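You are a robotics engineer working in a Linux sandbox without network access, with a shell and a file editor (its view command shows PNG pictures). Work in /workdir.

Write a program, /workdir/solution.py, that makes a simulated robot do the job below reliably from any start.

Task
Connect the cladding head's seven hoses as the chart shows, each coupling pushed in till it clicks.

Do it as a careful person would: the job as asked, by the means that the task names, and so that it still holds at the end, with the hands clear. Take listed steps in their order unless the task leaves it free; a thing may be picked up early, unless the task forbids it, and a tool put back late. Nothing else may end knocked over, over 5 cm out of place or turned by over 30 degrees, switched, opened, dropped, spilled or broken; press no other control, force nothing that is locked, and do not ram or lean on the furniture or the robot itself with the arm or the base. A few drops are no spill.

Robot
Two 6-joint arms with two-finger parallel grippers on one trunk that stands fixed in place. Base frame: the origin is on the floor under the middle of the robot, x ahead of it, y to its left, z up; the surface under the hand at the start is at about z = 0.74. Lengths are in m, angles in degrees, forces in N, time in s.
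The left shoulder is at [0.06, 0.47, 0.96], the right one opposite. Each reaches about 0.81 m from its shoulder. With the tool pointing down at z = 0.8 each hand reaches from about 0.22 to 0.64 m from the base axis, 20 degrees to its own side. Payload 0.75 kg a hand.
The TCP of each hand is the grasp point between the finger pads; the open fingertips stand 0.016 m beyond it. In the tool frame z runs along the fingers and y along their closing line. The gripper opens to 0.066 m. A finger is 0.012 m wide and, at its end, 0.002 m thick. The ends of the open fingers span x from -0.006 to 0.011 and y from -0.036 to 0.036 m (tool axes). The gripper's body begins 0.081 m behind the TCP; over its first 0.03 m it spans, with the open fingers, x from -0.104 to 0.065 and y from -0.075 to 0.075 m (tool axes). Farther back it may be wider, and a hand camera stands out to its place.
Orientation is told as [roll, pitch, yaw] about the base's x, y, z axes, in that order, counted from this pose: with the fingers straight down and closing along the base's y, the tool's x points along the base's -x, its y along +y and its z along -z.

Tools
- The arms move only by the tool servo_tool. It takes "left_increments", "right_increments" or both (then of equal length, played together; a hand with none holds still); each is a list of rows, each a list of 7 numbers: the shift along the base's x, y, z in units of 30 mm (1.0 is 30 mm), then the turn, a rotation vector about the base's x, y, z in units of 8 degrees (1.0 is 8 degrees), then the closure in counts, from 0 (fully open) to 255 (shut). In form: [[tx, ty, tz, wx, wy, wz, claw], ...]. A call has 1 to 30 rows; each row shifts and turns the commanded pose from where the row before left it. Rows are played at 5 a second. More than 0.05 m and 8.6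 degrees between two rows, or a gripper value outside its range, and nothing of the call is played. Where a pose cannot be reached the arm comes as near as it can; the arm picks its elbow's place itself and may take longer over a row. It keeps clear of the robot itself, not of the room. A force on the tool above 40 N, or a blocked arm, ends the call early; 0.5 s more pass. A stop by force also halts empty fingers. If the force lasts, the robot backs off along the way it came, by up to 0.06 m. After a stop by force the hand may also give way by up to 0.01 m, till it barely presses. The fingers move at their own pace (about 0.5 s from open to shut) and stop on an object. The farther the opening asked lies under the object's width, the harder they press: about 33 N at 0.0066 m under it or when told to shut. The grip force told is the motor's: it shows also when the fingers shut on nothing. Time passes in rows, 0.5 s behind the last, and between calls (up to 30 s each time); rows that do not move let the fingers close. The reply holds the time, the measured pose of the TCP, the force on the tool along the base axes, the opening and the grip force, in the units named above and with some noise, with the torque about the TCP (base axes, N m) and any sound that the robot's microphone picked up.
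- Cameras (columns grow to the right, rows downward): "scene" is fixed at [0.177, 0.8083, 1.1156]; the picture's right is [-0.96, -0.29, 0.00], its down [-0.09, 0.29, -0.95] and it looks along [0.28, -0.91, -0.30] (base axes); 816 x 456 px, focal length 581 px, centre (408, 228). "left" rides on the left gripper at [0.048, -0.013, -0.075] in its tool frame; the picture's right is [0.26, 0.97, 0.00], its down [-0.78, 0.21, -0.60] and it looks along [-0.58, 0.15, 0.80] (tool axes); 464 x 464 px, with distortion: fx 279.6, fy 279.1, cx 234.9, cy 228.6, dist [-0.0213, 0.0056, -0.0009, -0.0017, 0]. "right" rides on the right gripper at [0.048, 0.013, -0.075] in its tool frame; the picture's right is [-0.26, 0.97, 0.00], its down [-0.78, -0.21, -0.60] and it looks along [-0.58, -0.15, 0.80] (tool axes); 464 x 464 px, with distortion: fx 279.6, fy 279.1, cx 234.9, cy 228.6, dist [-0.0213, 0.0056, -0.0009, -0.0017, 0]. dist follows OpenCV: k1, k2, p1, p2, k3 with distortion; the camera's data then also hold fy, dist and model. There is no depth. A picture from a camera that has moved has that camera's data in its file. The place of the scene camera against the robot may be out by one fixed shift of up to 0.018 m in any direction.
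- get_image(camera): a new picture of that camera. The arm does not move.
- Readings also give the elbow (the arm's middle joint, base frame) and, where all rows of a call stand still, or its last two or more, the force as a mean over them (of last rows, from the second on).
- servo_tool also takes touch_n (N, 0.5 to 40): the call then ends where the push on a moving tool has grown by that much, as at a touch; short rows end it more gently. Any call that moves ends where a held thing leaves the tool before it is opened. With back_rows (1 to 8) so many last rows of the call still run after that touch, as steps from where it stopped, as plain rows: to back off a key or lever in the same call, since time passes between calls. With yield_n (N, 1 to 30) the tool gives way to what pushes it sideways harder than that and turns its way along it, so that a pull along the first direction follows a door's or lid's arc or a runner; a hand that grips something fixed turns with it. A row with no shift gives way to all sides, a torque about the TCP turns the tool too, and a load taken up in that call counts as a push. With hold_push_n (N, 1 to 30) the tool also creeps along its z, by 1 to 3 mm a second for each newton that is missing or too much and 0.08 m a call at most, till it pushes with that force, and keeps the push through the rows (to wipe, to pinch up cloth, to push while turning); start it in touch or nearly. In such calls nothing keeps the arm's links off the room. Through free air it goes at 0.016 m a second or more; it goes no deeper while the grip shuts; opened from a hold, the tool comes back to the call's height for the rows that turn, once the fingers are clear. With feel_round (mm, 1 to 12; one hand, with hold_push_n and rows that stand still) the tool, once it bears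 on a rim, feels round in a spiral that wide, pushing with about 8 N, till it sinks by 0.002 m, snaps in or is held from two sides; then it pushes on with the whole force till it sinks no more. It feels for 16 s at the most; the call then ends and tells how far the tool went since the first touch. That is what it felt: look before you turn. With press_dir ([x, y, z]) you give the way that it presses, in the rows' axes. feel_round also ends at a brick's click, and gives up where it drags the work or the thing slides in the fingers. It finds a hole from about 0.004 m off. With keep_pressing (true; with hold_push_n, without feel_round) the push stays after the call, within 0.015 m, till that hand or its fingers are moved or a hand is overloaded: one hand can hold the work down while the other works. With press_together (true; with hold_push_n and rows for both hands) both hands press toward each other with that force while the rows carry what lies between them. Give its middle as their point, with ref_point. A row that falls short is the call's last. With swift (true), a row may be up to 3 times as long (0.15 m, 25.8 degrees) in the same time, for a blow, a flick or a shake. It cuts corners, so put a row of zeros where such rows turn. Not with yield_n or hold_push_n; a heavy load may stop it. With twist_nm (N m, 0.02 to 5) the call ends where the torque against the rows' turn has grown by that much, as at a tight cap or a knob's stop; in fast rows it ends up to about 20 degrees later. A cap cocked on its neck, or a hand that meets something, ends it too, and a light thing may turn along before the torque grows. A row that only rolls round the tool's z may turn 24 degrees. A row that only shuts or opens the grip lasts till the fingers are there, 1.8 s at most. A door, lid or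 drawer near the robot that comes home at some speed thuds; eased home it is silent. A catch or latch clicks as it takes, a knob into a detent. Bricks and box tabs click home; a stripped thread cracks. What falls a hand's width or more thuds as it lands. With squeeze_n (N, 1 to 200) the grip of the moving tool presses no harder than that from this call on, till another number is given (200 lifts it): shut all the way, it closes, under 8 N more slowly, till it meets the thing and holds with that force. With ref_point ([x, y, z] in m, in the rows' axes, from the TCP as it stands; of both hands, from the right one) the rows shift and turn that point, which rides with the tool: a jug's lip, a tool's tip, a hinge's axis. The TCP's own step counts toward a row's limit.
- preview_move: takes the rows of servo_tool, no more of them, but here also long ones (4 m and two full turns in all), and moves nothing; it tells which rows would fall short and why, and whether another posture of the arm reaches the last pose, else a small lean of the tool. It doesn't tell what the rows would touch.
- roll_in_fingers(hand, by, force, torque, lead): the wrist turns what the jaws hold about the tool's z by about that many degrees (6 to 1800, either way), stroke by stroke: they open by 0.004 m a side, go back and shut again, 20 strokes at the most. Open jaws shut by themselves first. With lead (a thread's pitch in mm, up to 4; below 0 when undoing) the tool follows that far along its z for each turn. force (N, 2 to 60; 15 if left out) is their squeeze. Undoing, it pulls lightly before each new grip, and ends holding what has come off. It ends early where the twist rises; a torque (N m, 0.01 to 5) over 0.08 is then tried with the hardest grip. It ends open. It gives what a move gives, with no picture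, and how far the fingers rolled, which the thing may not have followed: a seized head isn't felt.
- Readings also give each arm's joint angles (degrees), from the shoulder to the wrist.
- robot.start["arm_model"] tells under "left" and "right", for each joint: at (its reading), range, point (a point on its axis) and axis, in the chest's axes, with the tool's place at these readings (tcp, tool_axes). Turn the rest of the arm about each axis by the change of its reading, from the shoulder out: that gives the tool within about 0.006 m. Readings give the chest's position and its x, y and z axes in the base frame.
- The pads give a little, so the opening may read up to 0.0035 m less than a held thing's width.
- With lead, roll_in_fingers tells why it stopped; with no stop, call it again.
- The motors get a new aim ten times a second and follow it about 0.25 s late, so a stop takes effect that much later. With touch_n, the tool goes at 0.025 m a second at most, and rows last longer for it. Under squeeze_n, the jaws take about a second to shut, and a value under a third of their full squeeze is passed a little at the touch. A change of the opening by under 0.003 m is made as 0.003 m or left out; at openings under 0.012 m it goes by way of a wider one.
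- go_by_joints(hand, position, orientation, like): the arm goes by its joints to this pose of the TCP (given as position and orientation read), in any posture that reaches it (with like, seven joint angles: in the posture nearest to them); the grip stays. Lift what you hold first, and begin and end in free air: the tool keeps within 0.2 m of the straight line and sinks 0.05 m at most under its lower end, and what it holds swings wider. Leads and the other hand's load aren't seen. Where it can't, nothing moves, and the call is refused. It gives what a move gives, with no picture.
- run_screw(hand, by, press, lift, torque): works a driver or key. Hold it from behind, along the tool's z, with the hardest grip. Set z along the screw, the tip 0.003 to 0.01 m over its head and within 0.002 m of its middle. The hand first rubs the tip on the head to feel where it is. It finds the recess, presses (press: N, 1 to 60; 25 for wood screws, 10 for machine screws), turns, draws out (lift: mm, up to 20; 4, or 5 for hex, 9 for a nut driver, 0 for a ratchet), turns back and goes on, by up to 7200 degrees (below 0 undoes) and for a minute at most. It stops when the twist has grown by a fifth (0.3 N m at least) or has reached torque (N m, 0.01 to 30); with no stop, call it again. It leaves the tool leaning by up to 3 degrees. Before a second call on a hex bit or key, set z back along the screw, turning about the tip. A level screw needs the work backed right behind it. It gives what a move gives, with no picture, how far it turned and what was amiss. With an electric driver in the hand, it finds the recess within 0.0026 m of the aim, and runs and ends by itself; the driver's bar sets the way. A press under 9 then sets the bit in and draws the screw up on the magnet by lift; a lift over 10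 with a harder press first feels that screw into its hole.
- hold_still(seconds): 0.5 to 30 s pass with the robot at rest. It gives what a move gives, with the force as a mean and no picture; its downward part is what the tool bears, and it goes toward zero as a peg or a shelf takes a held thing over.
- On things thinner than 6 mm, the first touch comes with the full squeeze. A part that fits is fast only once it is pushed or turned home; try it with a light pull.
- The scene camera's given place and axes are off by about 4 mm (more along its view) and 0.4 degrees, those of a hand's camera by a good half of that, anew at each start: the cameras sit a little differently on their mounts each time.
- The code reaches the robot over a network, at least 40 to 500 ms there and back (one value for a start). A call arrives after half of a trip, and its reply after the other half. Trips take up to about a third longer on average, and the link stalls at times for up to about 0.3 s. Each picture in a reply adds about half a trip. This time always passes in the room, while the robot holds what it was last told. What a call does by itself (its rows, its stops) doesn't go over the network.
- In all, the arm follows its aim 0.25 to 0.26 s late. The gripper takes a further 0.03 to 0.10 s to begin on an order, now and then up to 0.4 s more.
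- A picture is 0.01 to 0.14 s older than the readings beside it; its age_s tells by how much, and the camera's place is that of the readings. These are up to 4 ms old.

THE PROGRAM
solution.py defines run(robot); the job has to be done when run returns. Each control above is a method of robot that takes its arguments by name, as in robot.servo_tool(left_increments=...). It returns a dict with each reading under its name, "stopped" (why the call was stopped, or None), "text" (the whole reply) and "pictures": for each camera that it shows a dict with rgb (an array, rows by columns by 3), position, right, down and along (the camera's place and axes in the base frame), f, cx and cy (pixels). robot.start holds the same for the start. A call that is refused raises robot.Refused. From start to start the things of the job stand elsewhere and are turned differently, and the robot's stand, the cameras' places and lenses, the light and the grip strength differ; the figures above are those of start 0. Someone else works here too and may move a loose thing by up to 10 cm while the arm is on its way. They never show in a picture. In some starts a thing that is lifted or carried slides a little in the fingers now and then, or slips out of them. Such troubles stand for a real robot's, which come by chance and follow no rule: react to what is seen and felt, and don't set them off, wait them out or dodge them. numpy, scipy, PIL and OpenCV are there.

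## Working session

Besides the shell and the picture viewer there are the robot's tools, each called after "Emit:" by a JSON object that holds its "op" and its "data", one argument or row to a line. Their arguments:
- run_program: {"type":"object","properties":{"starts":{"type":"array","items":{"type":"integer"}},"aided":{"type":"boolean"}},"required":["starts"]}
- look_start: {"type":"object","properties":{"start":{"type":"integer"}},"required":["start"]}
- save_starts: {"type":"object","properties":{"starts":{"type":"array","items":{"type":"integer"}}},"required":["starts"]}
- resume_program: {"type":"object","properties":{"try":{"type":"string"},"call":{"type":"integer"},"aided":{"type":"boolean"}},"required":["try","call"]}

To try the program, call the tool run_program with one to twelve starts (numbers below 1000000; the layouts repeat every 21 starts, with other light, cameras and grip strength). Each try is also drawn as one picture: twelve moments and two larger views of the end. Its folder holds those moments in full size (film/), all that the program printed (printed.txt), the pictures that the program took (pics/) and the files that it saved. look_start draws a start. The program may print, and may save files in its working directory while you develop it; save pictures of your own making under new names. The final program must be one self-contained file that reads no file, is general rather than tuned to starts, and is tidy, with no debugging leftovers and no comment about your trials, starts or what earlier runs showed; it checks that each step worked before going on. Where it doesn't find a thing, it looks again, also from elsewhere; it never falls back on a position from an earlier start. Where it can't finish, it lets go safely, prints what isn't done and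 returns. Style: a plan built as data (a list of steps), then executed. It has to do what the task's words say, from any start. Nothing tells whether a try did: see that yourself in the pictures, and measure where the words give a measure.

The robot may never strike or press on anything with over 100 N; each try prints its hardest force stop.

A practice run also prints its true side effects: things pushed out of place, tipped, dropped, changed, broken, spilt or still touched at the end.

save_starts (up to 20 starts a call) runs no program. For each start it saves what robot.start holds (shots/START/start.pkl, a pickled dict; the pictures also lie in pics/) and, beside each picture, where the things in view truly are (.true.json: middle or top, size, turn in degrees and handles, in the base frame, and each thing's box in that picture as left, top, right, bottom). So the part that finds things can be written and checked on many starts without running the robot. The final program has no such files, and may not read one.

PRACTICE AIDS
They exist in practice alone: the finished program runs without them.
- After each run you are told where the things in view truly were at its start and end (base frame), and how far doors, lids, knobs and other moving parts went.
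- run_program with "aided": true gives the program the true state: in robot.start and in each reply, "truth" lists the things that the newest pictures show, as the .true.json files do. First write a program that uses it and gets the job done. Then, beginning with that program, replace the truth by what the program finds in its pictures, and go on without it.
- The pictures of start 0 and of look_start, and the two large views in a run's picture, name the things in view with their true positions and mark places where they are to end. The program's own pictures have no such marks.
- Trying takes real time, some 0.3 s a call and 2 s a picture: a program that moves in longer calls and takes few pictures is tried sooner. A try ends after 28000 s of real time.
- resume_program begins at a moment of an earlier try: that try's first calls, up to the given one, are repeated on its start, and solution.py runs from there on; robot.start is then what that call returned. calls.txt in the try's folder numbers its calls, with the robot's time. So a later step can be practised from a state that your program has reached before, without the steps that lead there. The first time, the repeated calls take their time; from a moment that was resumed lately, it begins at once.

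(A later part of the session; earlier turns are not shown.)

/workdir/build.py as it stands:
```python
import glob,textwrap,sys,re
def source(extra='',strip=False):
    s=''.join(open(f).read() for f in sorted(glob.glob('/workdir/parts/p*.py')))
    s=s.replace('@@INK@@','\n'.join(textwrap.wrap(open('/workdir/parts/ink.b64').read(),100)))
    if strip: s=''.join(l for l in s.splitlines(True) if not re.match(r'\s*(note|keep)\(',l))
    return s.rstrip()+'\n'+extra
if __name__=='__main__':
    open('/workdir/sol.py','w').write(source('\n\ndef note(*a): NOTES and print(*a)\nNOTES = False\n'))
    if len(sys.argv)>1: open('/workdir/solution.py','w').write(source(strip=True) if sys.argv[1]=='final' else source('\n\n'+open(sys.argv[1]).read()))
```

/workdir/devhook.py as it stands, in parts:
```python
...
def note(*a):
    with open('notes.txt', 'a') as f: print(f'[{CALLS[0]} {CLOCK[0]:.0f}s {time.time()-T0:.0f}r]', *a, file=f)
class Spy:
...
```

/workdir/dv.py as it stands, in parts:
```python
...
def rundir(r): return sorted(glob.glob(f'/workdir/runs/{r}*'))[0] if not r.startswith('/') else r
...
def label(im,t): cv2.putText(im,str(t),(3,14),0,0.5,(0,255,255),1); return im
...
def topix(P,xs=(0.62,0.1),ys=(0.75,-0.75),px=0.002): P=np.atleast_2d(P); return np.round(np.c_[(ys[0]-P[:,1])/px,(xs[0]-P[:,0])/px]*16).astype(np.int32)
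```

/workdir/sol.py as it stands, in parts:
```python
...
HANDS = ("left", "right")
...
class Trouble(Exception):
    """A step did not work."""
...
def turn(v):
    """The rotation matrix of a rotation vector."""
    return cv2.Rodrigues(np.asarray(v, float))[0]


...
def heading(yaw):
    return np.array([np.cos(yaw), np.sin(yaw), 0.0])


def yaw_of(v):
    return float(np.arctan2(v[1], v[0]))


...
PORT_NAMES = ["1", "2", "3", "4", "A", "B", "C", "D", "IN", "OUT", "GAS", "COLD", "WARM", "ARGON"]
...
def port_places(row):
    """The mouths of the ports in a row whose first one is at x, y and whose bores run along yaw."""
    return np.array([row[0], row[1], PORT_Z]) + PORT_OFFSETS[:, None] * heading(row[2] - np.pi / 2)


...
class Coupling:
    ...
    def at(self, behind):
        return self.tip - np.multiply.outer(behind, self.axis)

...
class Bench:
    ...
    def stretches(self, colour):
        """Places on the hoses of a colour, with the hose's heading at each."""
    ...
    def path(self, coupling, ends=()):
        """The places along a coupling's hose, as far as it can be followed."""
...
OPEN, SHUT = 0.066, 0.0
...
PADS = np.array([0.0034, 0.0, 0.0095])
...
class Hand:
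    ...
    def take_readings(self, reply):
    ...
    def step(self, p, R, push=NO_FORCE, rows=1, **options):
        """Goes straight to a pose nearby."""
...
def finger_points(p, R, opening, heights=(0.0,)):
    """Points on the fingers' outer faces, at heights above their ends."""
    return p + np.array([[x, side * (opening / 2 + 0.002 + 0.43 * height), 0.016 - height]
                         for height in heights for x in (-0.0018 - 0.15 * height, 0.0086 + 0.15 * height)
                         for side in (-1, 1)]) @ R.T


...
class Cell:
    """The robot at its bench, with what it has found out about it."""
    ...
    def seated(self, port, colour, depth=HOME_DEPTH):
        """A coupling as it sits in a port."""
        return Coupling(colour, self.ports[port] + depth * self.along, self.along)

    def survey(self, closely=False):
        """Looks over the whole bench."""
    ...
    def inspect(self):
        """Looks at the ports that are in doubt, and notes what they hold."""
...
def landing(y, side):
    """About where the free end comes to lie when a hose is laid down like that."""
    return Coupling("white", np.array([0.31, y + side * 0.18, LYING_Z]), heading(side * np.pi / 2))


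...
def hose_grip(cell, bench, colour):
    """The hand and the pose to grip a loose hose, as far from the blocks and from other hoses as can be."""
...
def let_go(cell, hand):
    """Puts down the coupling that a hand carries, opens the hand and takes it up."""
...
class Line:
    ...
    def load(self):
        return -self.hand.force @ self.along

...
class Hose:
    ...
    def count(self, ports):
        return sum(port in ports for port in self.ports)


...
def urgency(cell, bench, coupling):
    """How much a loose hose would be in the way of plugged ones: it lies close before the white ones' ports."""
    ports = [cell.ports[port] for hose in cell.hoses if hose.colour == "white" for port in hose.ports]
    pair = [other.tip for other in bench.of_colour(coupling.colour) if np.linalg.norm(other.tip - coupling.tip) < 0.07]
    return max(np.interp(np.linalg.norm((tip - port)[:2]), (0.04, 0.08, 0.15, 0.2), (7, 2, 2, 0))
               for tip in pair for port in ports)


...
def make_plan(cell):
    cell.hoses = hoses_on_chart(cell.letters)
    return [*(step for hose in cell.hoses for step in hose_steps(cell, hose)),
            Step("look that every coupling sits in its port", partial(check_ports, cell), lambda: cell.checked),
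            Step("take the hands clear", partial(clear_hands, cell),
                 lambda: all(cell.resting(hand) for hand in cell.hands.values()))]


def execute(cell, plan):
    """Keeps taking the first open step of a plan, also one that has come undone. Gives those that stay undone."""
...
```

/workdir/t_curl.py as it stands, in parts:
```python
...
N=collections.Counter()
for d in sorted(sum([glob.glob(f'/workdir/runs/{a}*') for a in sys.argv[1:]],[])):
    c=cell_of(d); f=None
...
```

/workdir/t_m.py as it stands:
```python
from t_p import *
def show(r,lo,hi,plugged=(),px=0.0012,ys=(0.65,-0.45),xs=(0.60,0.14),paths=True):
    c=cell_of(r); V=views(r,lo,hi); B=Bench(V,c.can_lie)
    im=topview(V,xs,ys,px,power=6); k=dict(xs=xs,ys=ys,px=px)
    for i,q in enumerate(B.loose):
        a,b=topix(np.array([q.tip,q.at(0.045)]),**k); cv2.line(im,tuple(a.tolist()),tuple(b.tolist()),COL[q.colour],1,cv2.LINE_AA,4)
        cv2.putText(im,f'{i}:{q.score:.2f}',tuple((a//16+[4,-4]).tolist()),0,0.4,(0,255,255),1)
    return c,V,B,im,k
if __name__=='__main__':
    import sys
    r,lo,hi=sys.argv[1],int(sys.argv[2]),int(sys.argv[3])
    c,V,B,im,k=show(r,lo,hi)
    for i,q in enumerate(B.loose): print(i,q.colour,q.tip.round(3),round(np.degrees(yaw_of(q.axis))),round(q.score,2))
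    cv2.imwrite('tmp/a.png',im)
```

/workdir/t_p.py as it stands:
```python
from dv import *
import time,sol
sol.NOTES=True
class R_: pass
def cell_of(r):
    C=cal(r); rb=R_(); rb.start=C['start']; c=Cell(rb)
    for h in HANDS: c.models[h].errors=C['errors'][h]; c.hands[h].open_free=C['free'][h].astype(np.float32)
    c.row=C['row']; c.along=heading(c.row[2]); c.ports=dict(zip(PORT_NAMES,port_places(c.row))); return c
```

```bash
cd /workdir && grep -E "   held |TROUBLE|PLUGGED" runs/022_start*/notes.txt | python3 -c "
import sys,re,numpy as np
Z=[];L=sys.stdin.readlines()
for l,n in zip(L,L[1:]):
    m=re.search(r'held \S+ \[([^\]]*)\] \[([^\]]*)\] (\S+)',l)
    if not m: continue
    t=np.array(m[1].split(),float); a=np.array(m[2].split(),float)
    Z.append((round((t-a*(t[0]-3.4)/a[0])[2],1),l[9:22],m[3],n.split(']')[1].strip()[:50]))
Z.sort()
for z in Z[:3]+Z[-14:]: print(*z)
print(np.median([z[0] for z in Z])); print([z for z in Z if 'PLUG' not in z[3]])"; grep -h TROUBLE runs/022_start*/notes.txt | cut -d']' -f2 | sort | uniq -c
```

```text
6.7 start9/notes. 0.51 PLUGGED ARGON
8.8 start2/notes. 0.59 held 0.0126 [-29.5  -1.6  19.2
9.2 start3/notes. 0.66 PLUGGED ARGON
13.6 start10/notes 0.41 PLUGGED 4
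13.6 start2/notes. 0.57 PLUGGED C
13.7 start8/notes. 0.79 PLUGGED WARM
14.0 start6/notes. 0.48 PLUGGED GAS
14.0 start9/notes. 0.58 PLUGGED COLD
14.1 start1/notes. 0.68 PLUGGED 2
14.4 start3/notes. 0.79 TROUBLE the coupling slipped out of the fingers
14.5 start8/notes. 0.39 PLUGGED ARGON
14.8 start20/notes 0.61 held 0.0125 [-29.1   0.   19.7
15.1 start5/notes. 0.86 PLUGGED 1
15.8 start4/notes. 0.43 PLUGGED 3
15.8 start8/notes. 0.64 PLUGGED D
16.1 start9/notes. 0.68 PLUGGED C
16.8 start9/notes. 0.2 TROUBLE the coupling can't be made out in the fing
11.1
[(np.float64(8.8), 'start2/notes.', '0.59', 'held 0.0126 [-29.5  -1.6  19.2'), (np.float64(9.5), 'start3/notes.', '0.75', 'held 0.0124 [-26.2  -1.1  22.6'), (np.float64(9.8), 'start1/notes.', '0.37', 'TROUBLE the coupling slipped out of the fingers'), (np.float64(10.0), 'start6/notes.', '0.59', 'TROUBLE the coupling has shifted too far in the fi'), (np.float64(10.3), 'start5/notes.', '0.63', 'TROUBLE the coupling has shifted too far in the fi'), (np.float64(10.4), 'start1/notes.', '0.24', "TROUBLE the coupling can't be made out in the fing"), (np.float64(10.4), 'start5/notes.', '0.82', 'TROUBLE the coupling has shifted too far in the fi'), (np.float64(10.4), 'start9/notes.', '0.53', 'held 0.0126 [-29.5   0.7  15.5'), (np.float64(10.7), 'start10/notes', '0.62', 'TROUBLE the coupling has shifted too far in the fi'), (np.float64(10.7), 'start9/notes.', '0.65', 'held 0.0126 [-29.1   2.2  20.5'), (np.float64(10.8), 'start6/notes.', '0.64', 'held 0.0124 [-28.2   0.3  19.6'), (np.float64(11.0), 'start9/notes.', '0.82', 'TROUBLE stopped in row 1 (left hand): the held thi'), (np.float64(11.1), 'start1/notes.', '0.75', 'held 0.0125 [-29.7   0.6  19.'), (np.float64(11.2), 'start4/notes.', '0.81', 'TROUBLE the coupling has shifted too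 far in the fi'), (np.float64(11.2), 'start7/notes.', '0.4', 'TROUBLE the coupling slipped out of the fingers'), (np.float64(11.2), 'start9/notes.', '0.48', 'TROUBLE the coupling slipped out of the fingers'), (np.float64(11.3), 'start1/notes.', '0.71', 'TROUBLE the coupling has shifted too far in the fi'), (np.float64(11.3), 'start5/notes.', '0.7', 'TROUBLE the coupling did not click'), (np.float64(11.5), 'start20/notes', '0.67', 'held 0.0126 [-33.7  -0.2  20.7'), (np.float64(11.6), 'start6/notes.', '0.66', 'TROUBLE the coupling has shifted too far in the fi'), (np.float64(11.7), 'start0/notes.', '0.65', 'held 0.0123 [-29.2   0.2  20.6'), (np.float64(11.7), 'start6/notes.', '0.48', 'held 0.0124 [-29.3   1.4  19.9'), (np.float64(11.8), 'start0/notes.', '0.78', 'held 0.0126 [-31.1   1.1  19.9'), (np.float64(11.9), 'start20/notes', '0.52', 'held 0.0125 [-29.2  -0.3  20.'), (np.float64(12.0), 'start9/notes.', '0.46', 'TROUBLE the coupling slipped out of the fingers'), (np.float64(12.1), 'start4/notes.', '0.76', 'held 0.0125 [-28.3  -0.2  20.'), (np.float64(12.3), 'start1/notes.', '0.7', 'held 0.0126 [-27.7   0.3  20.3'), (np.float64(12.8), 'start10/notes', '0.92', 'TROUBLE the coupling has shifted too far in the fi'), (np.float64(14.4), 'start3/notes.', '0.79', 'TROUBLE the coupling slipped out of the fingers'), (np.float64(14.8), 'start20/notes', '0.61', 'held 0.0125 [-29.1   0.   19.7'), (np.float64(16.8), 'start9/notes.', '0.2', "TROUBLE the coupling can't be made out in the fing")]
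     38  TROUBLE a hose of the same colour has to be finished first
      1  TROUBLE a place is out of reach
     30  TROUBLE no loose white coupling can be taken up
      1  TROUBLE stopped in row 1 (left hand): the held thing left the tool; the commanded pose is now the measured one
      2  TROUBLE the coupling can't be made out in the fingers
      1  TROUBLE the coupling did not click
      8  TROUBLE the coupling has shifted too far in the fingers
      5  TROUBLE the coupling slipped out of the fingers
      1  TROUBLE the fingers met something on their way down
      5  TROUBLE the hose's free end can't be made out
     25  TROUBLE the hose's free end can't be taken up
```

```bash
cd /workdir && cat > tmp/sub.py <<'E'
def sub(f,a,b):
    import glob
    f=glob.glob('/workdir/parts/'+f+'*.py')[0]
    s=open(f).read(); assert s.count(a)==1,(f,a,s.count(a)); open(f,'w').write(s.replace(a,b))
E
cat > tmp/edit2.py <<'E'
from sub import sub
sub('p70','''    if held.at((held.tip[0] - PADS[0]) / held.axis[0])[2] > 0.0145:
        raise Trouble("the fingers hold the coupling by their very ends")
''','')
sub('p90','''            step.act(step.tried - 1)
        except Trouble as trouble:
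            step.trouble = str(trouble)
            note("TROUBLE", trouble)
            for hand in cell.hands.values():
                let_go(cell, hand)
        with contextlib.suppress(Trouble):
            cell.inspect()
''','''            step.act(step.tried - 1)
            if "pop" in cell.heard:
                raise Trouble("a coupling has come out")
        except Trouble as trouble:
            step.trouble = str(trouble)
            note("TROUBLE", trouble)
            for hand in cell.hands.values():
                let_go(cell, hand)
            with contextlib.suppress(Trouble):
                cell.inspect()
''')
E
python3 tmp/edit2.py && cat > resume.py <<'E'
# dev: rebuilds a Cell at a call of an earlier run
import glob, re
def resumed(robot, run, call):
    d = sorted(glob.glob(f'/workdir/runs/{run}'))[0]; C = pickle.load(open(d + '/cal.pkl', 'rb'))
    now = robot.start; robot.start = C['start']; cell = Cell(robot); CALLS[0] = call
    for h in HANDS: cell.models[h].errors = C['errors'][h]; cell.hands[h].open_free = C['free'][h].astype(np.float32)
    cell.row = C['row']; cell.along = heading(cell.row[2]); cell.ports = dict(zip(PORT_NAMES, port_places(cell.row))); cell.letters = C['letters']
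    with open(d + '/log.pkl', 'rb') as f:
        while True:
            n, name, kw, rep = pickle.load(f)
            if name == 'servo_tool':
                k = cell.hands['left' if 'left_increments' in kw else 'right']
                for row in kw[f'{k.name}_increments']:
                    k.aim = k.aim[0] + 0.03 * np.array(row[:3]), turn(np.radians(8 * np.array(row[3:6]))) @ k.aim[1]
                    k.opening = OPEN * (1 - row[6] / 255)
                    if row[6] == 0: k.opening = OPEN
                k.take_readings(rep); cell.heard.clear()
                if k.stopped or 'feel_round' in kw: k.aim = k.told
            if n >= call: break
    plan = make_plan(cell)
    for line in open(d + '/notes.txt'):
        if not line.startswith('[') or int(line.split()[0][1:]) > call: continue
        m = re.search(r'PLUGGED (\w+)', line)
        if m:
            hose = next(h for h in cell.hoses if m[1] in h.ports); cell.plugged[m[1]] = cell.seated(m[1], hose.colour); cell.clicked.add(m[1])
        m = re.search(r'FIRST \w+ (\w+) \w+ side (\S+)', line)
        if m:
            hose = next(h for h in cell.hoses if m[1] in h.ports); hose.side = int(m[2]); hose.free_end = landing(cell.ports[m[1]][1], hose.side)
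    pickle.dump(C, open('cal.pkl', 'wb'))
    return cell, plan
def run(robot):
    cell, plan = resumed(Spy(robot), RUN, CALL)
    first = next(i for i, s in enumerate(plan) if not s.done()) // 4 * 4
    print([s.title for s in execute(cell, plan[first:first + 4 * HOSES] + plan[-1:])]); cell.survey(); note('END')
E
cat > res.sh <<'E'
#!/bin/bash
# res.sh RUN CALL [HOSES]
cd /workdir; printf "exec(open('/workdir/devhook.py').read())\nRUN, CALL, HOSES = '$1', $2, ${3:-1}\nexec(open('/workdir/resume.py').read())\n" > tmp/dev_res.py; python3 build.py tmp/dev_res.py
E
chmod +x res.sh; cat > tmp/t9.py <<'E'
import sys; sys.path.insert(0,'/workdir')
from t_m import *
ims=[]
for r,lo,hi,L in (('022_start5',968,979,None),('022_start8',471,482,None)):
    c,V,B,im,k=show(r,lo,hi,px=0.001,ys=(0.4,-0.3)); c.letters=cal(r)['letters']; make_plan(c)
    for h in c.hoses:
        if h.colour=='white' and '3' not in h.ports:
            for p in h.ports: c.plugged[p]=c.seated(p,'white')
    P,W=B.stretches('white')
    for q in topix(P,**k): cv2.circle(im,tuple(q.tolist()),8,(0,0,255),-1,8,4)
    t=time.time(); hand,p,R=hose_grip(c,B,'white'); print(hand.name,p,np.degrees(yaw_of(-R[:,0])),R[:,2],time.time()-t)
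    for q in topix(finger_points(p,R,0.024),**k): cv2.circle(im,tuple(q.tolist()),32,(0,255,0),-1,8,4)
    print([(q.colour,round(urgency(c,B,q),1)) for q in B.loose])
    ims.append(im)
cv2.imwrite('tmp/a.png',np.hstack(ims))
E
python3 build.py; python3 tmp/t9.py; ./res.sh 022_start8 470; sed -n 465,472p runs/022_start8/calls.txt | cut -c1-150
```

```text
left [0.3008 0.1366 0.756 ] -58.06634154107442 [ 0.  0. -1.] 0.06126141548156738
[('white', np.float64(7.0)), ('white', np.float64(7.0)), ('white', np.float64(7.0))]
left [0.3193 0.0837 0.756 ] -75.62985756305437 [ 0.  0. -1.] 0.0705876350402832
[('red', np.float64(0.0)), ('blue', np.float64(2.0)), ('white', np.float64(7.0)), ('blue', np.float64(2.0)), ('red', np.float64(0.0)), ('white', np.float64(7.0)), ('green', np.float64(2.0))]
465 539.2 s servo_tool
466 540.1 s servo_tool
467 541.1 s servo_tool
468 544.1 s servo_tool
469 545.2 s servo_tool
470 546.2 s servo_tool
471 547.5 s servo_tool
472 549.9 s servo_tool
```

View /workdir/tmp/a.png

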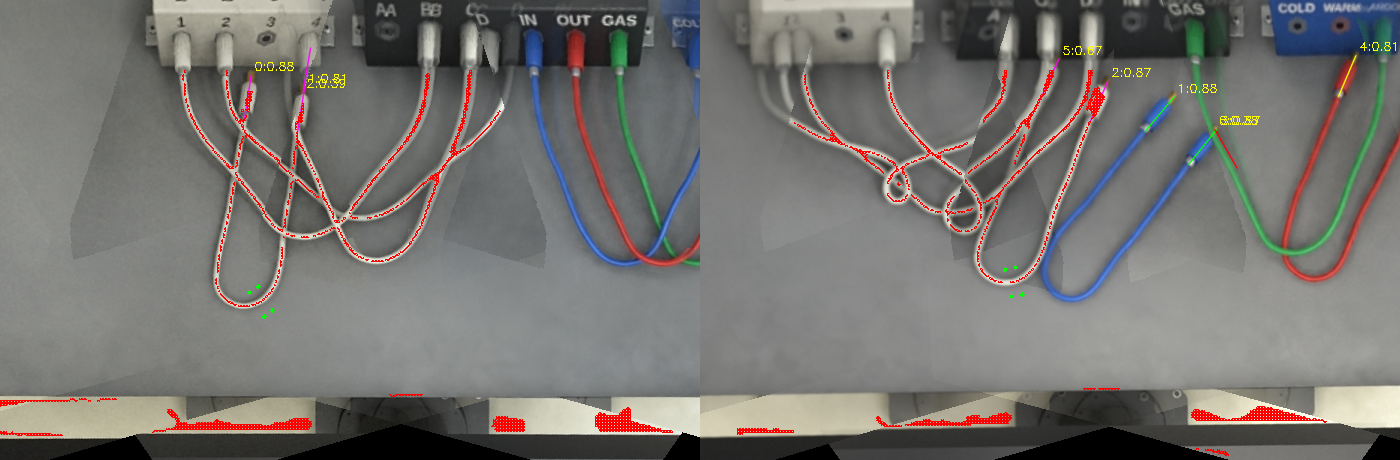

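Emit:
{"op": "resume_program", "data": {
  "try": "022_start8",
  "call": 470,
  "aided": true
}}

```text
start 8: the program ran to its end; ended at 769 s after 197 calls; force stops 0; side effects: none; picture: runs/023_start8/film.png
truly, at the start (base frame, m): white hose middle [0.284, 0.338, 0.744]; white hose coupling middle [0.406, 0.366, 0.747], turned -90.0 degrees; white hose coupling middle [0.407, 0.312, 0.747], turned -90.0 degrees; white hose middle [0.361, 0.187, 0.744]; white hose coupling middle [0.479, 0.231, 0.747], turned -82.0 degrees; white hose coupling middle [0.487, 0.177, 0.747], turned -82.0 degrees; white hose middle [0.398, 0.075, 0.744]; white hose coupling middle [0.52, 0.043, 0.747], turned -117.0 degrees; white hose coupling middle [0.495, -0.005, 0.747], turned -117.0 degrees; white hose middle [0.315, -0.216, 0.745]; white hose coupling middle [0.444, -0.201, 0.747], turned -96.0 degrees; white hose coupling middle [0.428, -0.267, 0.747], turned -99.0 degrees; blue hose middle [0.352, -0.026, 0.744]; blue hose coupling middle [0.473, -0.059, 0.747], turned -118.0 degrees; blue hose coupling middle [0.449, -0.107, 0.747], turned -118.0 degrees; red hose middle [0.395, -0.233, 0.747]
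truly, at the end (base frame, m): white hose middle [0.448, 0.197, 0.766]; white hose coupling middle [0.533, 0.076, 0.778], turned -92.0 degrees; white hose coupling middle [0.533, 0.32, 0.778], turned -89.0 degrees; white hose middle [0.437, 0.141, 0.759]; white hose coupling middle [0.533, 0.282, 0.778], turned -88.0 degrees; white hose coupling middle [0.533, 0.001, 0.778], turned -92.0 degrees; white hose middle [0.413, 0.179, 0.766]; white hose coupling middle [0.533, 0.244, 0.778], turned -89.0 degrees; white hose coupling middle [0.533, 0.114, 0.778], turned -90.0 degrees; white hose middle [0.433, 0.126, 0.763]; white hose coupling middle [0.532, 0.039, 0.778], turned -92.0 degrees; white hose coupling middle [0.533, 0.206, 0.778], turned -89.0 degrees; blue hose middle [0.366, -0.018, 0.744]; blue hose coupling middle [0.482, -0.066, 0.747], turned -124.0 degrees; blue hose coupling middle [0.451, -0.11, 0.747], turned -126.0 degrees; red hose middle [0.396, -0.24, 0.744]
[]
```

```bash
cd /workdir && grep -vE " in \[| push | rock | line | close " runs/023_start8/notes.txt | cut -c1-170; ./res.sh 022_start7 234
```

```text
[481 558s 625r] SURVEY [472, 474, 476, 477, 479, 481]
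[481 558s 626r] TROUBLE no loose white coupling can be taken up
[505 579s 640r] SURVEY [482, 484, 486, 488, 490, 492, 495, 497, 499, 501, 503, 505]
[505 579s 642r] SHIFT left [0.3266 0.0723 0.756 ] -52
[510 587s 646r]    down [-0.8  0.1 -0.1] [-2.2  3.3  3.4]
[512 589s 650r]    hose 0.0048
[512 589s 650r]    to 0.3999999999999999 [0.0, np.float64(1.2), 0.0, 0.0, 0.0, np.float64(0.7)]
[514 599s 664r]    hose 0.0048
[541 624s 681r] SURVEY [518, 520, 522, 524, 526, 528, 531, 533, 535, 537, 539, 541]
[541 624s 683r] FIRST white 3 left side -1 curl -1 giver left cost -0.8 at [0.4559 0.3073 0.7466] of 2
[546 633s 687r] take left white [0.4554 0.3078 0.7473] -35 slope -0.0 score 0.94 hold 0.03 0.015 0.015
[550 638s 689r]    down [ 0.5 -0.4  0.2] [-0.6 -0.5  1.8]
[552 638s 691r]    held 0.0124 [-29.4   1.2  16. ] [-0.987  0.     0.159] 0.73 0.95
[565 656s 714r]    front [-1.5  0.4  0.8] [-3.4  1.8  0.3]
[573 664s 724r]    entered? True 9.3 [ 0.  -0.1  0.4] score 0.32 feel False eased [-5.7  3.4  2.2]
[575 666s 726r]    straddle [-0.7 -0.3  0.5]
[576 667s 728r]    regrip 0.0041 [ 3.5 -1.5  0.2]
[582 675s 742r]    >> None ['heard: snap']
[584 677s 745r] PLUGGED 3
[596 690s 753r] SURVEY [587, 589, 591, 592, 594, 596]
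[596 690s 754r] mates [([0.279, 0.072], 6.0, 4.8)] 1
[596 690s 754r] SECOND white A left giver left cost 0.1 at [0.2785 0.0723 0.7471] -106
[601 699s 759r] take left white [0.2789 0.071  0.7471] -104 slope -0.0 score 0.79 hold 0.03 0.015 0.015
[605 703s 761r]    down [ 0.3 -0.1  0.3] [-1.   1.7  0.7]
[607 704s 762r]    held 0.0126 [-28.2   1.4  20.3] [-0.966  0.012  0.259] 0.6 0.65
[619 719s 783r]    front [-0.5  0.5  0.4] [-4.3  3.1  0.8]
[624 723s 789r]    entered? False 1.7 [ 0.  -0.3  0.2] score 0.56 feel False eased [-1.4  1.7  0.5]
[635 732s 806r]    front [-1.7  0.3  0. ] [-3.9  3.4 -0.2]
[643 739s 816r]    entered? True 8.7 [ 0.  -0.1  0. ] score 0.35 feel False eased [-4.9  3.4  1.8]
[647 743s 819r]    straddle [1.3 1.6 1.3]
[648 744s 821r]    regrip 0.0044 [-0.4  0.9  0.5]
[652 750s 833r]    >> None ['heard: snap']
[654 752s 837r] PLUGGED A
[667 768s 847r] SURVEY [658, 660, 662, 663, 665, 667]
[667 768s 848r] END
```

Emit:
{"op": "resume_program", "data": {
  "try": "022_start7",
  "call": 234,
  "aided": true
}}

```text
start 7: the program ran to its end; ended at 440 s after 165 calls; force stops 0; side effects: none; picture: runs/024_start7/film.png
truly, at the start (base frame, m): white hose middle [0.422, 0.346, 0.744]; white hose coupling middle [0.511, 0.256, 0.747], turned -123.0 degrees; white hose middle [0.264, 0.073, 0.744]; white hose coupling middle [0.39, 0.061, 0.747], turned -108.0 degrees; white hose coupling middle [0.373, 0.009, 0.747], turned -108.0 degrees; white hose middle [0.362, -0.121, 0.745]; white hose coupling middle [0.476, -0.086, 0.747], turned -89.0 degrees; white hose coupling middle [0.491, -0.13, 0.747], turned -83.0 degrees; white hose middle [0.359, -0.358, 0.744]; white hose coupling middle [0.465, -0.297, 0.747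], turned -66.0 degrees; white hose coupling middle [0.486, -0.347, 0.747], turned -66.0 degrees; blue hose middle [0.302, -0.203, 0.744]; blue hose coupling middle [0.419, -0.156, 0.747], turned -81.0 degrees; blue hose coupling middle [0.428, -0.21, 0.747], turned -81.0 degrees; red hose middle [0.319, -0.468, 0.744]; red hose coupling middle [0.408, -0.38, 0.747], turned -58.0 degrees
truly, at the end (base frame, m): white hose middle [0.422, 0.346, 0.744]; white hose coupling middle [0.54, 0.301, 0.747], turned -123.0 degrees; white hose coupling middle [0.511, 0.256, 0.747], turned -123.0 degrees; white hose middle [0.265, 0.074, 0.744]; white hose coupling middle [0.39, 0.061, 0.747], turned -108.0 degrees; white hose coupling middle [0.372, 0.007, 0.747], turned -111.0 degrees; white hose middle [0.475, 0.047, 0.777]; white hose coupling middle [0.533, 0.182, 0.778], turned 89.0 degrees; white hose middle [0.379, -0.358, 0.744]; white hose coupling middle [0.482, -0.291, 0.747], turned -62.0 degrees; white hose coupling middle [0.504, -0.34, 0.747], turned -62.0 degrees; blue hose middle [0.302, -0.204, 0.744]; blue hose coupling middle [0.419, -0.156, 0.747], turned -80.0 degrees; blue hose coupling middle [0.428, -0.21, 0.747], turned -81.0 degrees; red hose middle [0.319, -0.468, 0.744]; red hose coupling middle [0.408, -0.38, 0.747], turned -58.0 degrees
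[]
```

```bash
cd /workdir && grep -vE " in \[| line | close " runs/024_start7/notes.txt | cut -c1-150; cat > t_s.py <<'E'
# mosaics of all surveys of a run: t_s.py RUN [first] [count]
import sys,re
from t_m import *
r=sys.argv[1]; S=[eval(l.split('SURVEY')[1]) for l in open(rundir(r)+'/notes.txt') if 'SURVEY' in l]
if len(sys.argv)>2: S=[next(s for s in S if s[-1]>=int(a)) for a in sys.argv[2:]]
ims=[label(show(r,s[0],s[-1],px=0.0016,ys=(0.58,-0.54))[3],f'{r} {s[-1]}') for s in S[:8]]; ims+=[ims[0]*0]*(len(ims)%2)
cv2.imwrite('tmp/a.png',np.vstack([np.hstack(ims[i:i+2]) for i in range(0,len(ims),2)]))
E
python3 t_s.py 024_start7
```

```text
[245 268s 234r] SURVEY [236, 238, 240, 241, 243, 245]
[245 268s 235r] mates [([0.539, -0.049], 19.9, 13.9), ([0.411, 0.053], 39.6, 40.0)] 7
[245 268s 235r] TROUBLE the hose's free end can't be taken up
[269 288s 249r] SURVEY [246, 248, 250, 252, 254, 256, 259, 261, 263, 265, 267, 269]
[269 288s 251r] mates [([0.539, -0.049], 20.3, 20.3), ([0.5, -0.283], 40.2, 40.0)] 7
[269 288s 251r] AGAIN D -1
[275 296s 255r]    straddle [-0.1 -0.7 -1.8]
[277 297s 257r]    held 0.0126 [-29.6   1.   16.4] [-0.966  0.013  0.256] 0.34 0.0
[278 298s 258r]       push [0.  0.3 0.1] [11.   4.2 -0.3] spare 14.0 
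[279 299s 260r]       push [-0.1  0.5 -0. ] [19.   4.6  0.1] spare 8.0 
[280 300s 261r]       push [-3.6  0.7  0.4] [14.5  0.2  1. ] spare 5.0 
[281 301s 262r]    >> None ['heard: pop']
[281 301s 262r]       push [-54.6  46.2  -6.4] [3.3 3.  0.1] spare 16.4 pop
[295 319s 293r]    front [-2.   1.4  2.2] [-4.1 -3.4  0.8]
[305 327s 303r]    entered? True 8.3 [ 0.   0.6 -0.5] score 0.36 feel False eased [-2.9 -2.4 -0.3]
[308 330s 306r]    straddle [ 0.4 -0.3  0.5]
[309 331s 307r]    regrip 0.0047 [-0.8 -0.1 -0.3]
[310 332s 309r]       push [ 0.4 -0.6  1.1] [-5.6 -1.8 -0.2] spare 14.2 
[311 333s 311r]       push [ 2.  -0.6  0.6] [-14.1  -2.7   1.2] spare 8.1 
[312 334s 312r]       push [ 3.1  0.6 -0. ] [-17.1  -2.8   1.5] spare 3.9 
[313 337s 319r]    >> None ['heard: snap']
[313 337s 319r]       rock [ 7.5  0.7 -3.9] [-13.9   0.9   7. ] spare 4.9 snap
[315 339s 322r] PLUGGED D
[341 361s 337r] SURVEY [318, 320, 322, 324, 326, 328, 331, 333, 335, 337, 339, 341]
[341 361s 339r] mates [([0.304, 0.025], 16.6, 10.6), ([0.5, -0.283], 54.9, 40.0)] 7
[341 361s 339r] SECOND white 2 left giver left cost 3.2 at [0.3042 0.0253 0.7464] 124
[346 374s 346r] take left white [0.3049 0.0251 0.7449] 123 slope -0.08 score 0.98 hold 0.03 0.015 0.015
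[350 378s 349r]    down [ 1.  -0.8  0.9] [-1.8  2.9  1.6]
[352 379s 350r]    held 0.0126 [-30.6   0.9  14.8] [-0.998  0.009  0.065] 0.78 1.0
[366 405s 389r]    front [-1.4 -0.1  1.3] [-3.   0.3  0.3]
[375 412s 398r]    entered? True 9.6 [-0.  -1.   0.6] score 0.32 feel False eased [-6.   2.3  2.2]
[378 415s 401r]    straddle [-0.6 -0.5 -0.6]
[379 416s 402r]    regrip 0.0044 [ 1.4 -2.3  0. ]
[380 417s 403r]       push [1.2 0.4 0.3] [-5.4  0.5  0.2] spare 20.3 
[381 418s 405r]       push [ 2.5 -0.4  2.3] [-13.4   1.    0. ] spare 13.5 
[382 419s 406r]       push [ 5.2 -1.2  1.2] [-15.3  -0.8   1.5] spare 6.6 
[383 420s 408r]       push [ 6.2 -0.9  0.6] [-21.    0.6   0.9] spare 2.2 
[384 423s 412r]    >> None ['heard: snap']
[384 423s 412r]       rock [9.7 2.8 0.8] [-19.9  -1.8   0.9] spare 4.7 snap
[386 425s 415r] PLUGGED 2
[399 439s 425r] SURVEY [390, 392, 394, 395, 397, 399]
[399 439s 426r] END
```

View /workdir/tmp/a.png

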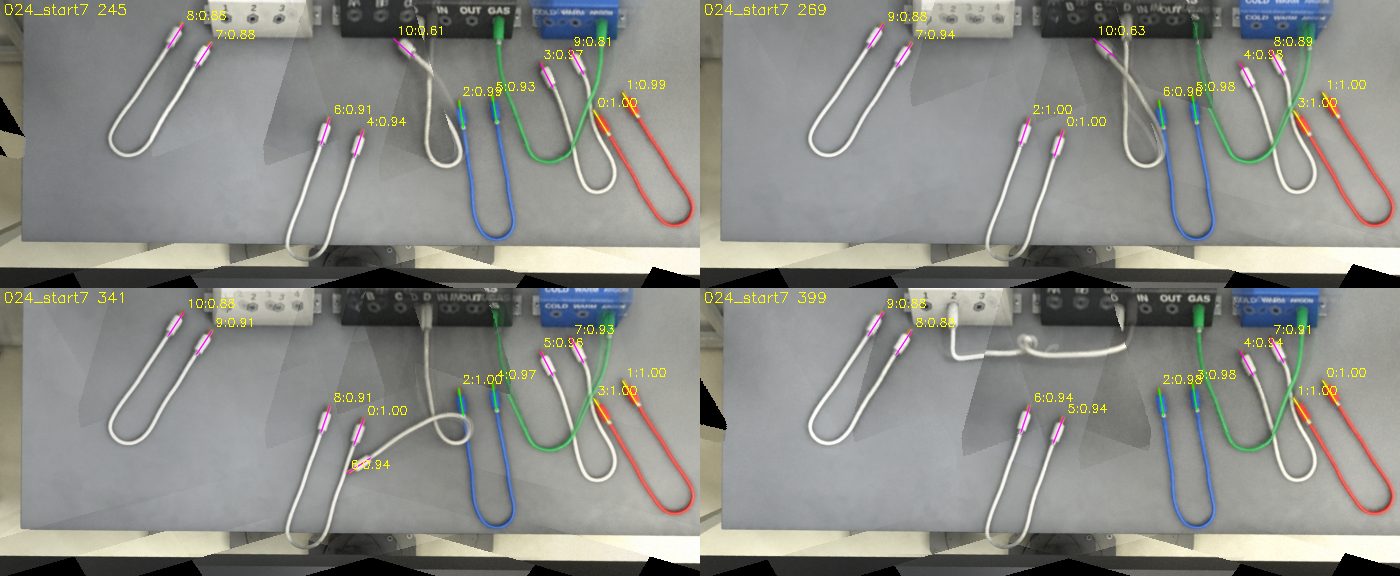

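```bash
cd /workdir && ls runs/022_start0 runs/022_start0/film && cat > t_end.py <<'E'
import sys,glob,cv2,numpy as np
ims=[]
for d in sum([sorted(glob.glob(f'/workdir/runs/{a}*')) for a in sys.argv[1:]],[]):
    f=sorted(glob.glob(d+'/film/*.png'))[-1]; im=cv2.imread(f); print(f,im.shape)
    im=cv2.resize(im,None,fx=470/im.shape[1],fy=470/im.shape[1],interpolation=cv2.INTER_AREA); cv2.putText(im,d.split('/')[-1],(3,14),0,0.5,(0,255,255),1); ims.append(im)
ims+=[ims[0]*0]*(-len(ims)%3)
cv2.imwrite('tmp/a.png',np.vstack([np.hstack(ims[i:i+3]) for i in range(0,len(ims),3)]))
E
python3 t_end.py 022 | head -2
```

```text
runs/022_start0:
cal.pkl
calls.txt
film
film.png
log.pkl
notes.txt
pics
printed.txt
solution.py
v

runs/022_start0/film:
00_0s.png
01_34s.png
02_83s.png
03_120s.png
04_189s.png
05_263s.png
06_400s.png
07_551s.png
08_679s.png
09_795s.png
10_980s.png
11_1108s.png
/workdir/runs/022_start0/film/11_1108s.png (400, 640, 3)
/workdir/runs/022_start1/film/11_1098s.png (400, 640, 3)
```

View /workdir/tmp/a.png

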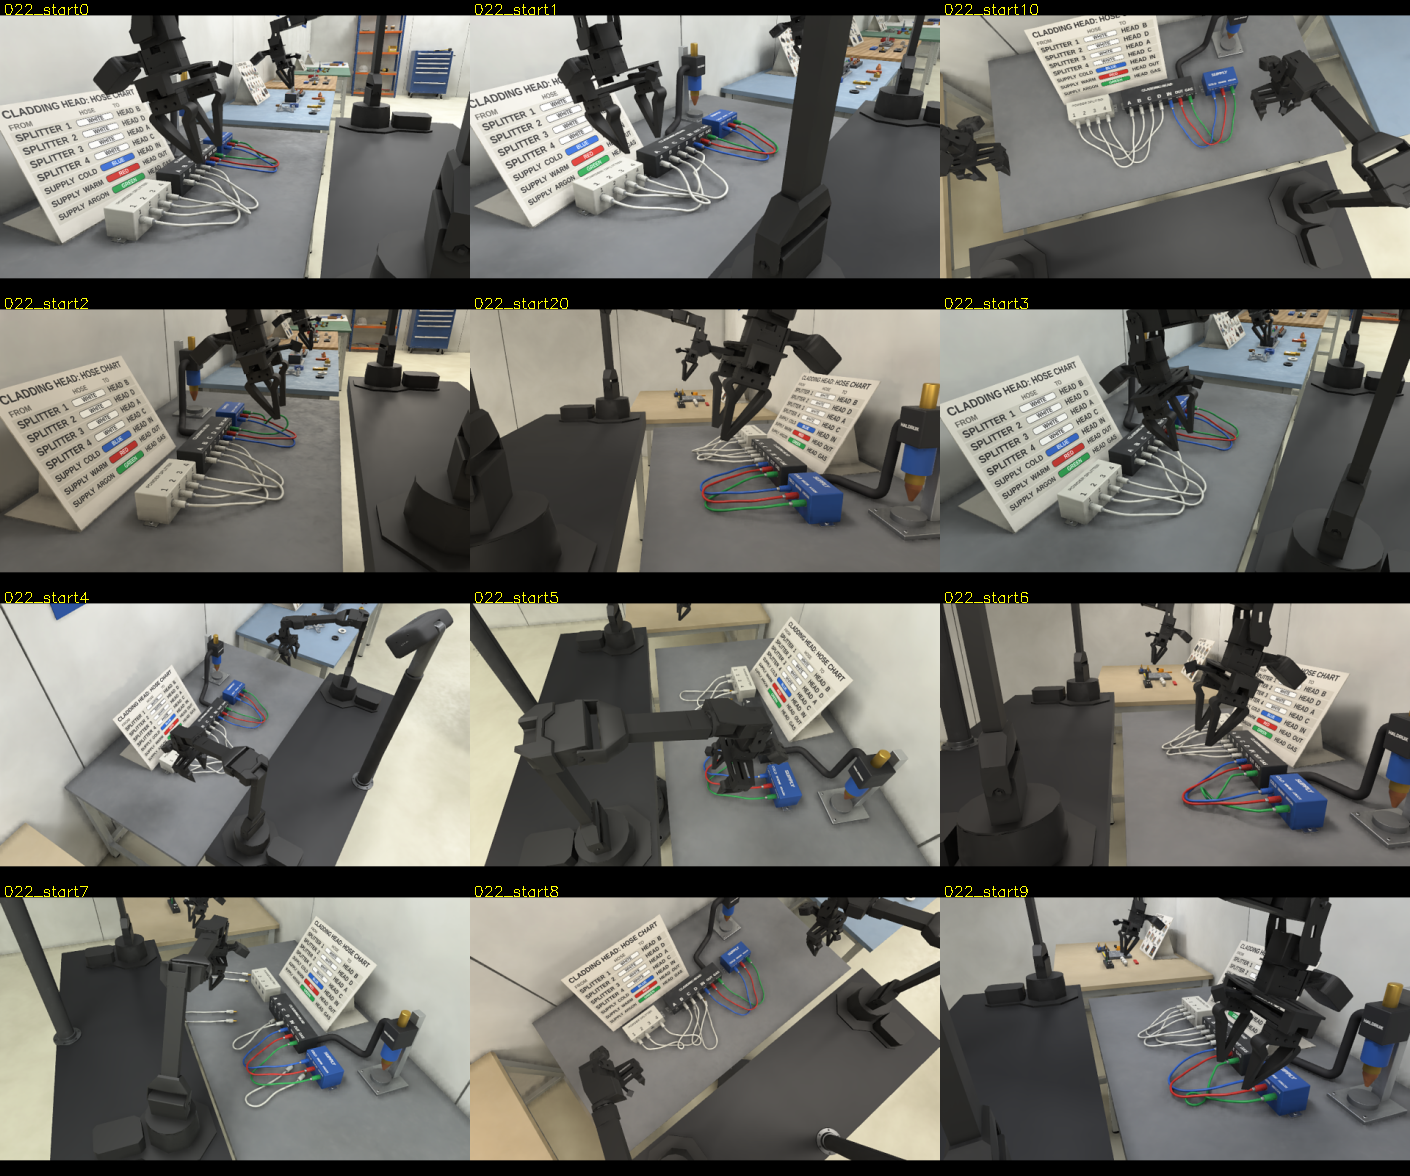

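```bash
cd /workdir && ./res.sh 022_start4 624
```

```text
(no output)
```

Emit:
{"op": "resume_program", "data": {
  "try": "022_start4",
  "call": 624,
  "aided": true
}}

```text
start 4: the program ran to its end; ended at 1144 s after 475 calls; force stops 0; side effects: none; picture: runs/025_start4/film.png
truly, at the start (base frame, m): white hose middle [0.289, 0.357, 0.744]; white hose coupling middle [0.415, 0.352, 0.747], turned -105.0 degrees; white hose coupling middle [0.401, 0.299, 0.747], turned -105.0 degrees; white hose middle [0.384, 0.165, 0.744]; white hose coupling middle [0.491, 0.232, 0.747], turned -70.0 degrees; white hose coupling middle [0.509, 0.181, 0.747], turned -70.0 degrees; white hose middle [0.339, -0.072, 0.748]; white hose coupling middle [0.464, -0.051, 0.747], turned 106.0 degrees; white hose coupling middle [0.453, -0.074, 0.749], turned 75.0 degrees; white hose middle [0.294, -0.164, 0.744]; white hose coupling middle [0.418, -0.18, 0.747], turned -110.0 degrees; white hose coupling middle [0.4, -0.231, 0.747], turned -110.0 degrees; blue hose middle [0.384, -0.161, 0.745]; blue hose coupling middle [0.506, -0.133, 0.747], turned -93.0 degrees; blue hose coupling middle [0.503, -0.187, 0.747], turned -93.0 degrees; red hose middle [0.371, -0.42, 0.744]
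truly, at the end (base frame, m): white hose middle [0.428, 0.199, 0.761]; white hose coupling middle [0.533, 0.32, 0.778], turned -88.0 degrees; white hose coupling middle [0.533, 0.076, 0.778], turned -91.0 degrees; white hose middle [0.437, 0.142, 0.76]; white hose coupling middle [0.533, 0.282, 0.778], turned -89.0 degrees; white hose coupling middle [0.533, 0.001, 0.778], turned -92.0 degrees; white hose middle [0.424, 0.18, 0.771]; white hose coupling middle [0.533, 0.244, 0.778], turned 91.0 degrees; white hose coupling middle [0.533, 0.114, 0.778], turned 89.0 degrees; white hose middle [0.416, 0.122, 0.761]; white hose coupling middle [0.533, 0.206, 0.778], turned -88.0 degrees; white hose coupling middle [0.532, 0.038, 0.778], turned -91.0 degrees; blue hose middle [0.335, -0.178, 0.744]; blue hose coupling middle [0.449, -0.136, 0.747], turned -89.0 degrees; red hose middle [0.371, -0.42, 0.744]; red hose coupling middle [0.469, -0.34, 0.747], turned -63.0 degrees
[]
```

```bash
cd /workdir && grep -vE " in \[| line | close " runs/025_start4/notes.txt | cut -c1-150 | head -40; python3 t_s.py 025_start4
```

```text
[635 675s 726r] SURVEY [626, 628, 630, 631, 633, 635]
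[635 675s 727r] mates [([0.507, 0.318], 37.6, 23.6)] 1
[635 675s 727r] TROUBLE the hose's free end can't be taken up
[659 694s 742r] SURVEY [636, 638, 640, 642, 644, 646, 649, 651, 653, 655, 657, 659]
[659 694s 743r] mates [] 0
[659 694s 743r] AGAIN 3 1
[663 701s 747r]    straddle [ 0.2 -0.4 -0.9]
[665 702s 749r]    held 0.0125 [-28.9  -0.6  16.6] [-0.967  0.004  0.256] 0.21 0.0
[665 702s 749r] TROUBLE the coupling can't be made out in the fingers
[667 705s 758r]    >> None ['heard: pop']
[671 709s 762r]       in port 1 14.0 0.46
[673 710s 764r]       in port 2 13.9 0.54
[675 711s 765r]       in port 3 9.2 0.13
[675 711s 765r] EMPTY 3
[677 712s 766r]       in port 4 14.6 0.48
[679 714s 767r]       in port B 15.7 0.55
[681 715s 769r]       in port C 13.7 0.5
[683 717s 770r]       in port D 11.3 0.39
[686 723s 774r]       in port GAS 14.3 0.5
[688 724s 775r]       in port ARGON 14.6 0.58
[699 736s 783r] SURVEY [690, 692, 694, 695, 697, 699]
[699 736s 785r] FIRST white 3 left side -1 curl -1 giver left cost 0.6 at [0.4159 0.194  0.7465] of 3
[703 740s 788r] take left white [0.4159 0.1939 0.7474] -44 slope 0.0 score 0.83 hold 0.022 0.009 0.015
[707 745s 797r]    down [ 0.3 -0.5 -0. ] [-0.9  2.   2.8]
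[709 746s 800r]    held 0.0125 [-19.5  -1.   16.6] [-0.965 -0.021  0.263] 0.55 0.77
[722 763s 834r]    front [-1.2 -0.6  0.5] [-3.6  0.6 -0.1]
[730 769s 843r]    entered? True 9.0 [-0.  -0.6  0.5] score 0.22 feel False eased [-6.   2.9  3.1]
[734 773s 851r]    straddle [0.5 0.6 0.9]
[735 774s 852r]    regrip 0.0048 [-1.4  0.4  0.1]
[736 775s 854r]       push [ 1.  -0.1  0.4] [-7.8  1.4  0.3] spare 30.6 
[737 776s 856r]       push [2.3 0.  0.3] [-12.9   0.8   1.5] spare 24.5 
[738 777s 857r]       push [ 3.6 -1.  -0.3] [-14.   -1.6  -0.1] spare 18.0 
[739 778s 859r]    >> None ['heard: snap']
[739 778s 859r]       push [7.9 1.6 1.5] [-19.5   1.1  -0.7] spare 14.2 snap
[741 780s 863r] PLUGGED 3
[767 802s 880r] SURVEY [744, 746, 748, 750, 752, 754, 757, 759, 761, 763, 765, 767]
[767 802s 882r] mates [([0.527, 0.295], 19.1, 13.1)] 1
[767 802s 882r] AGAIN 3 1
[772 811s 886r]    straddle [-0.2  0.6  0.1]
[774 812s 888r]    held 0.0125 [-29.6  -0.1  17.1] [-0.966  0.015  0.26 ] 0.21 0.0
```

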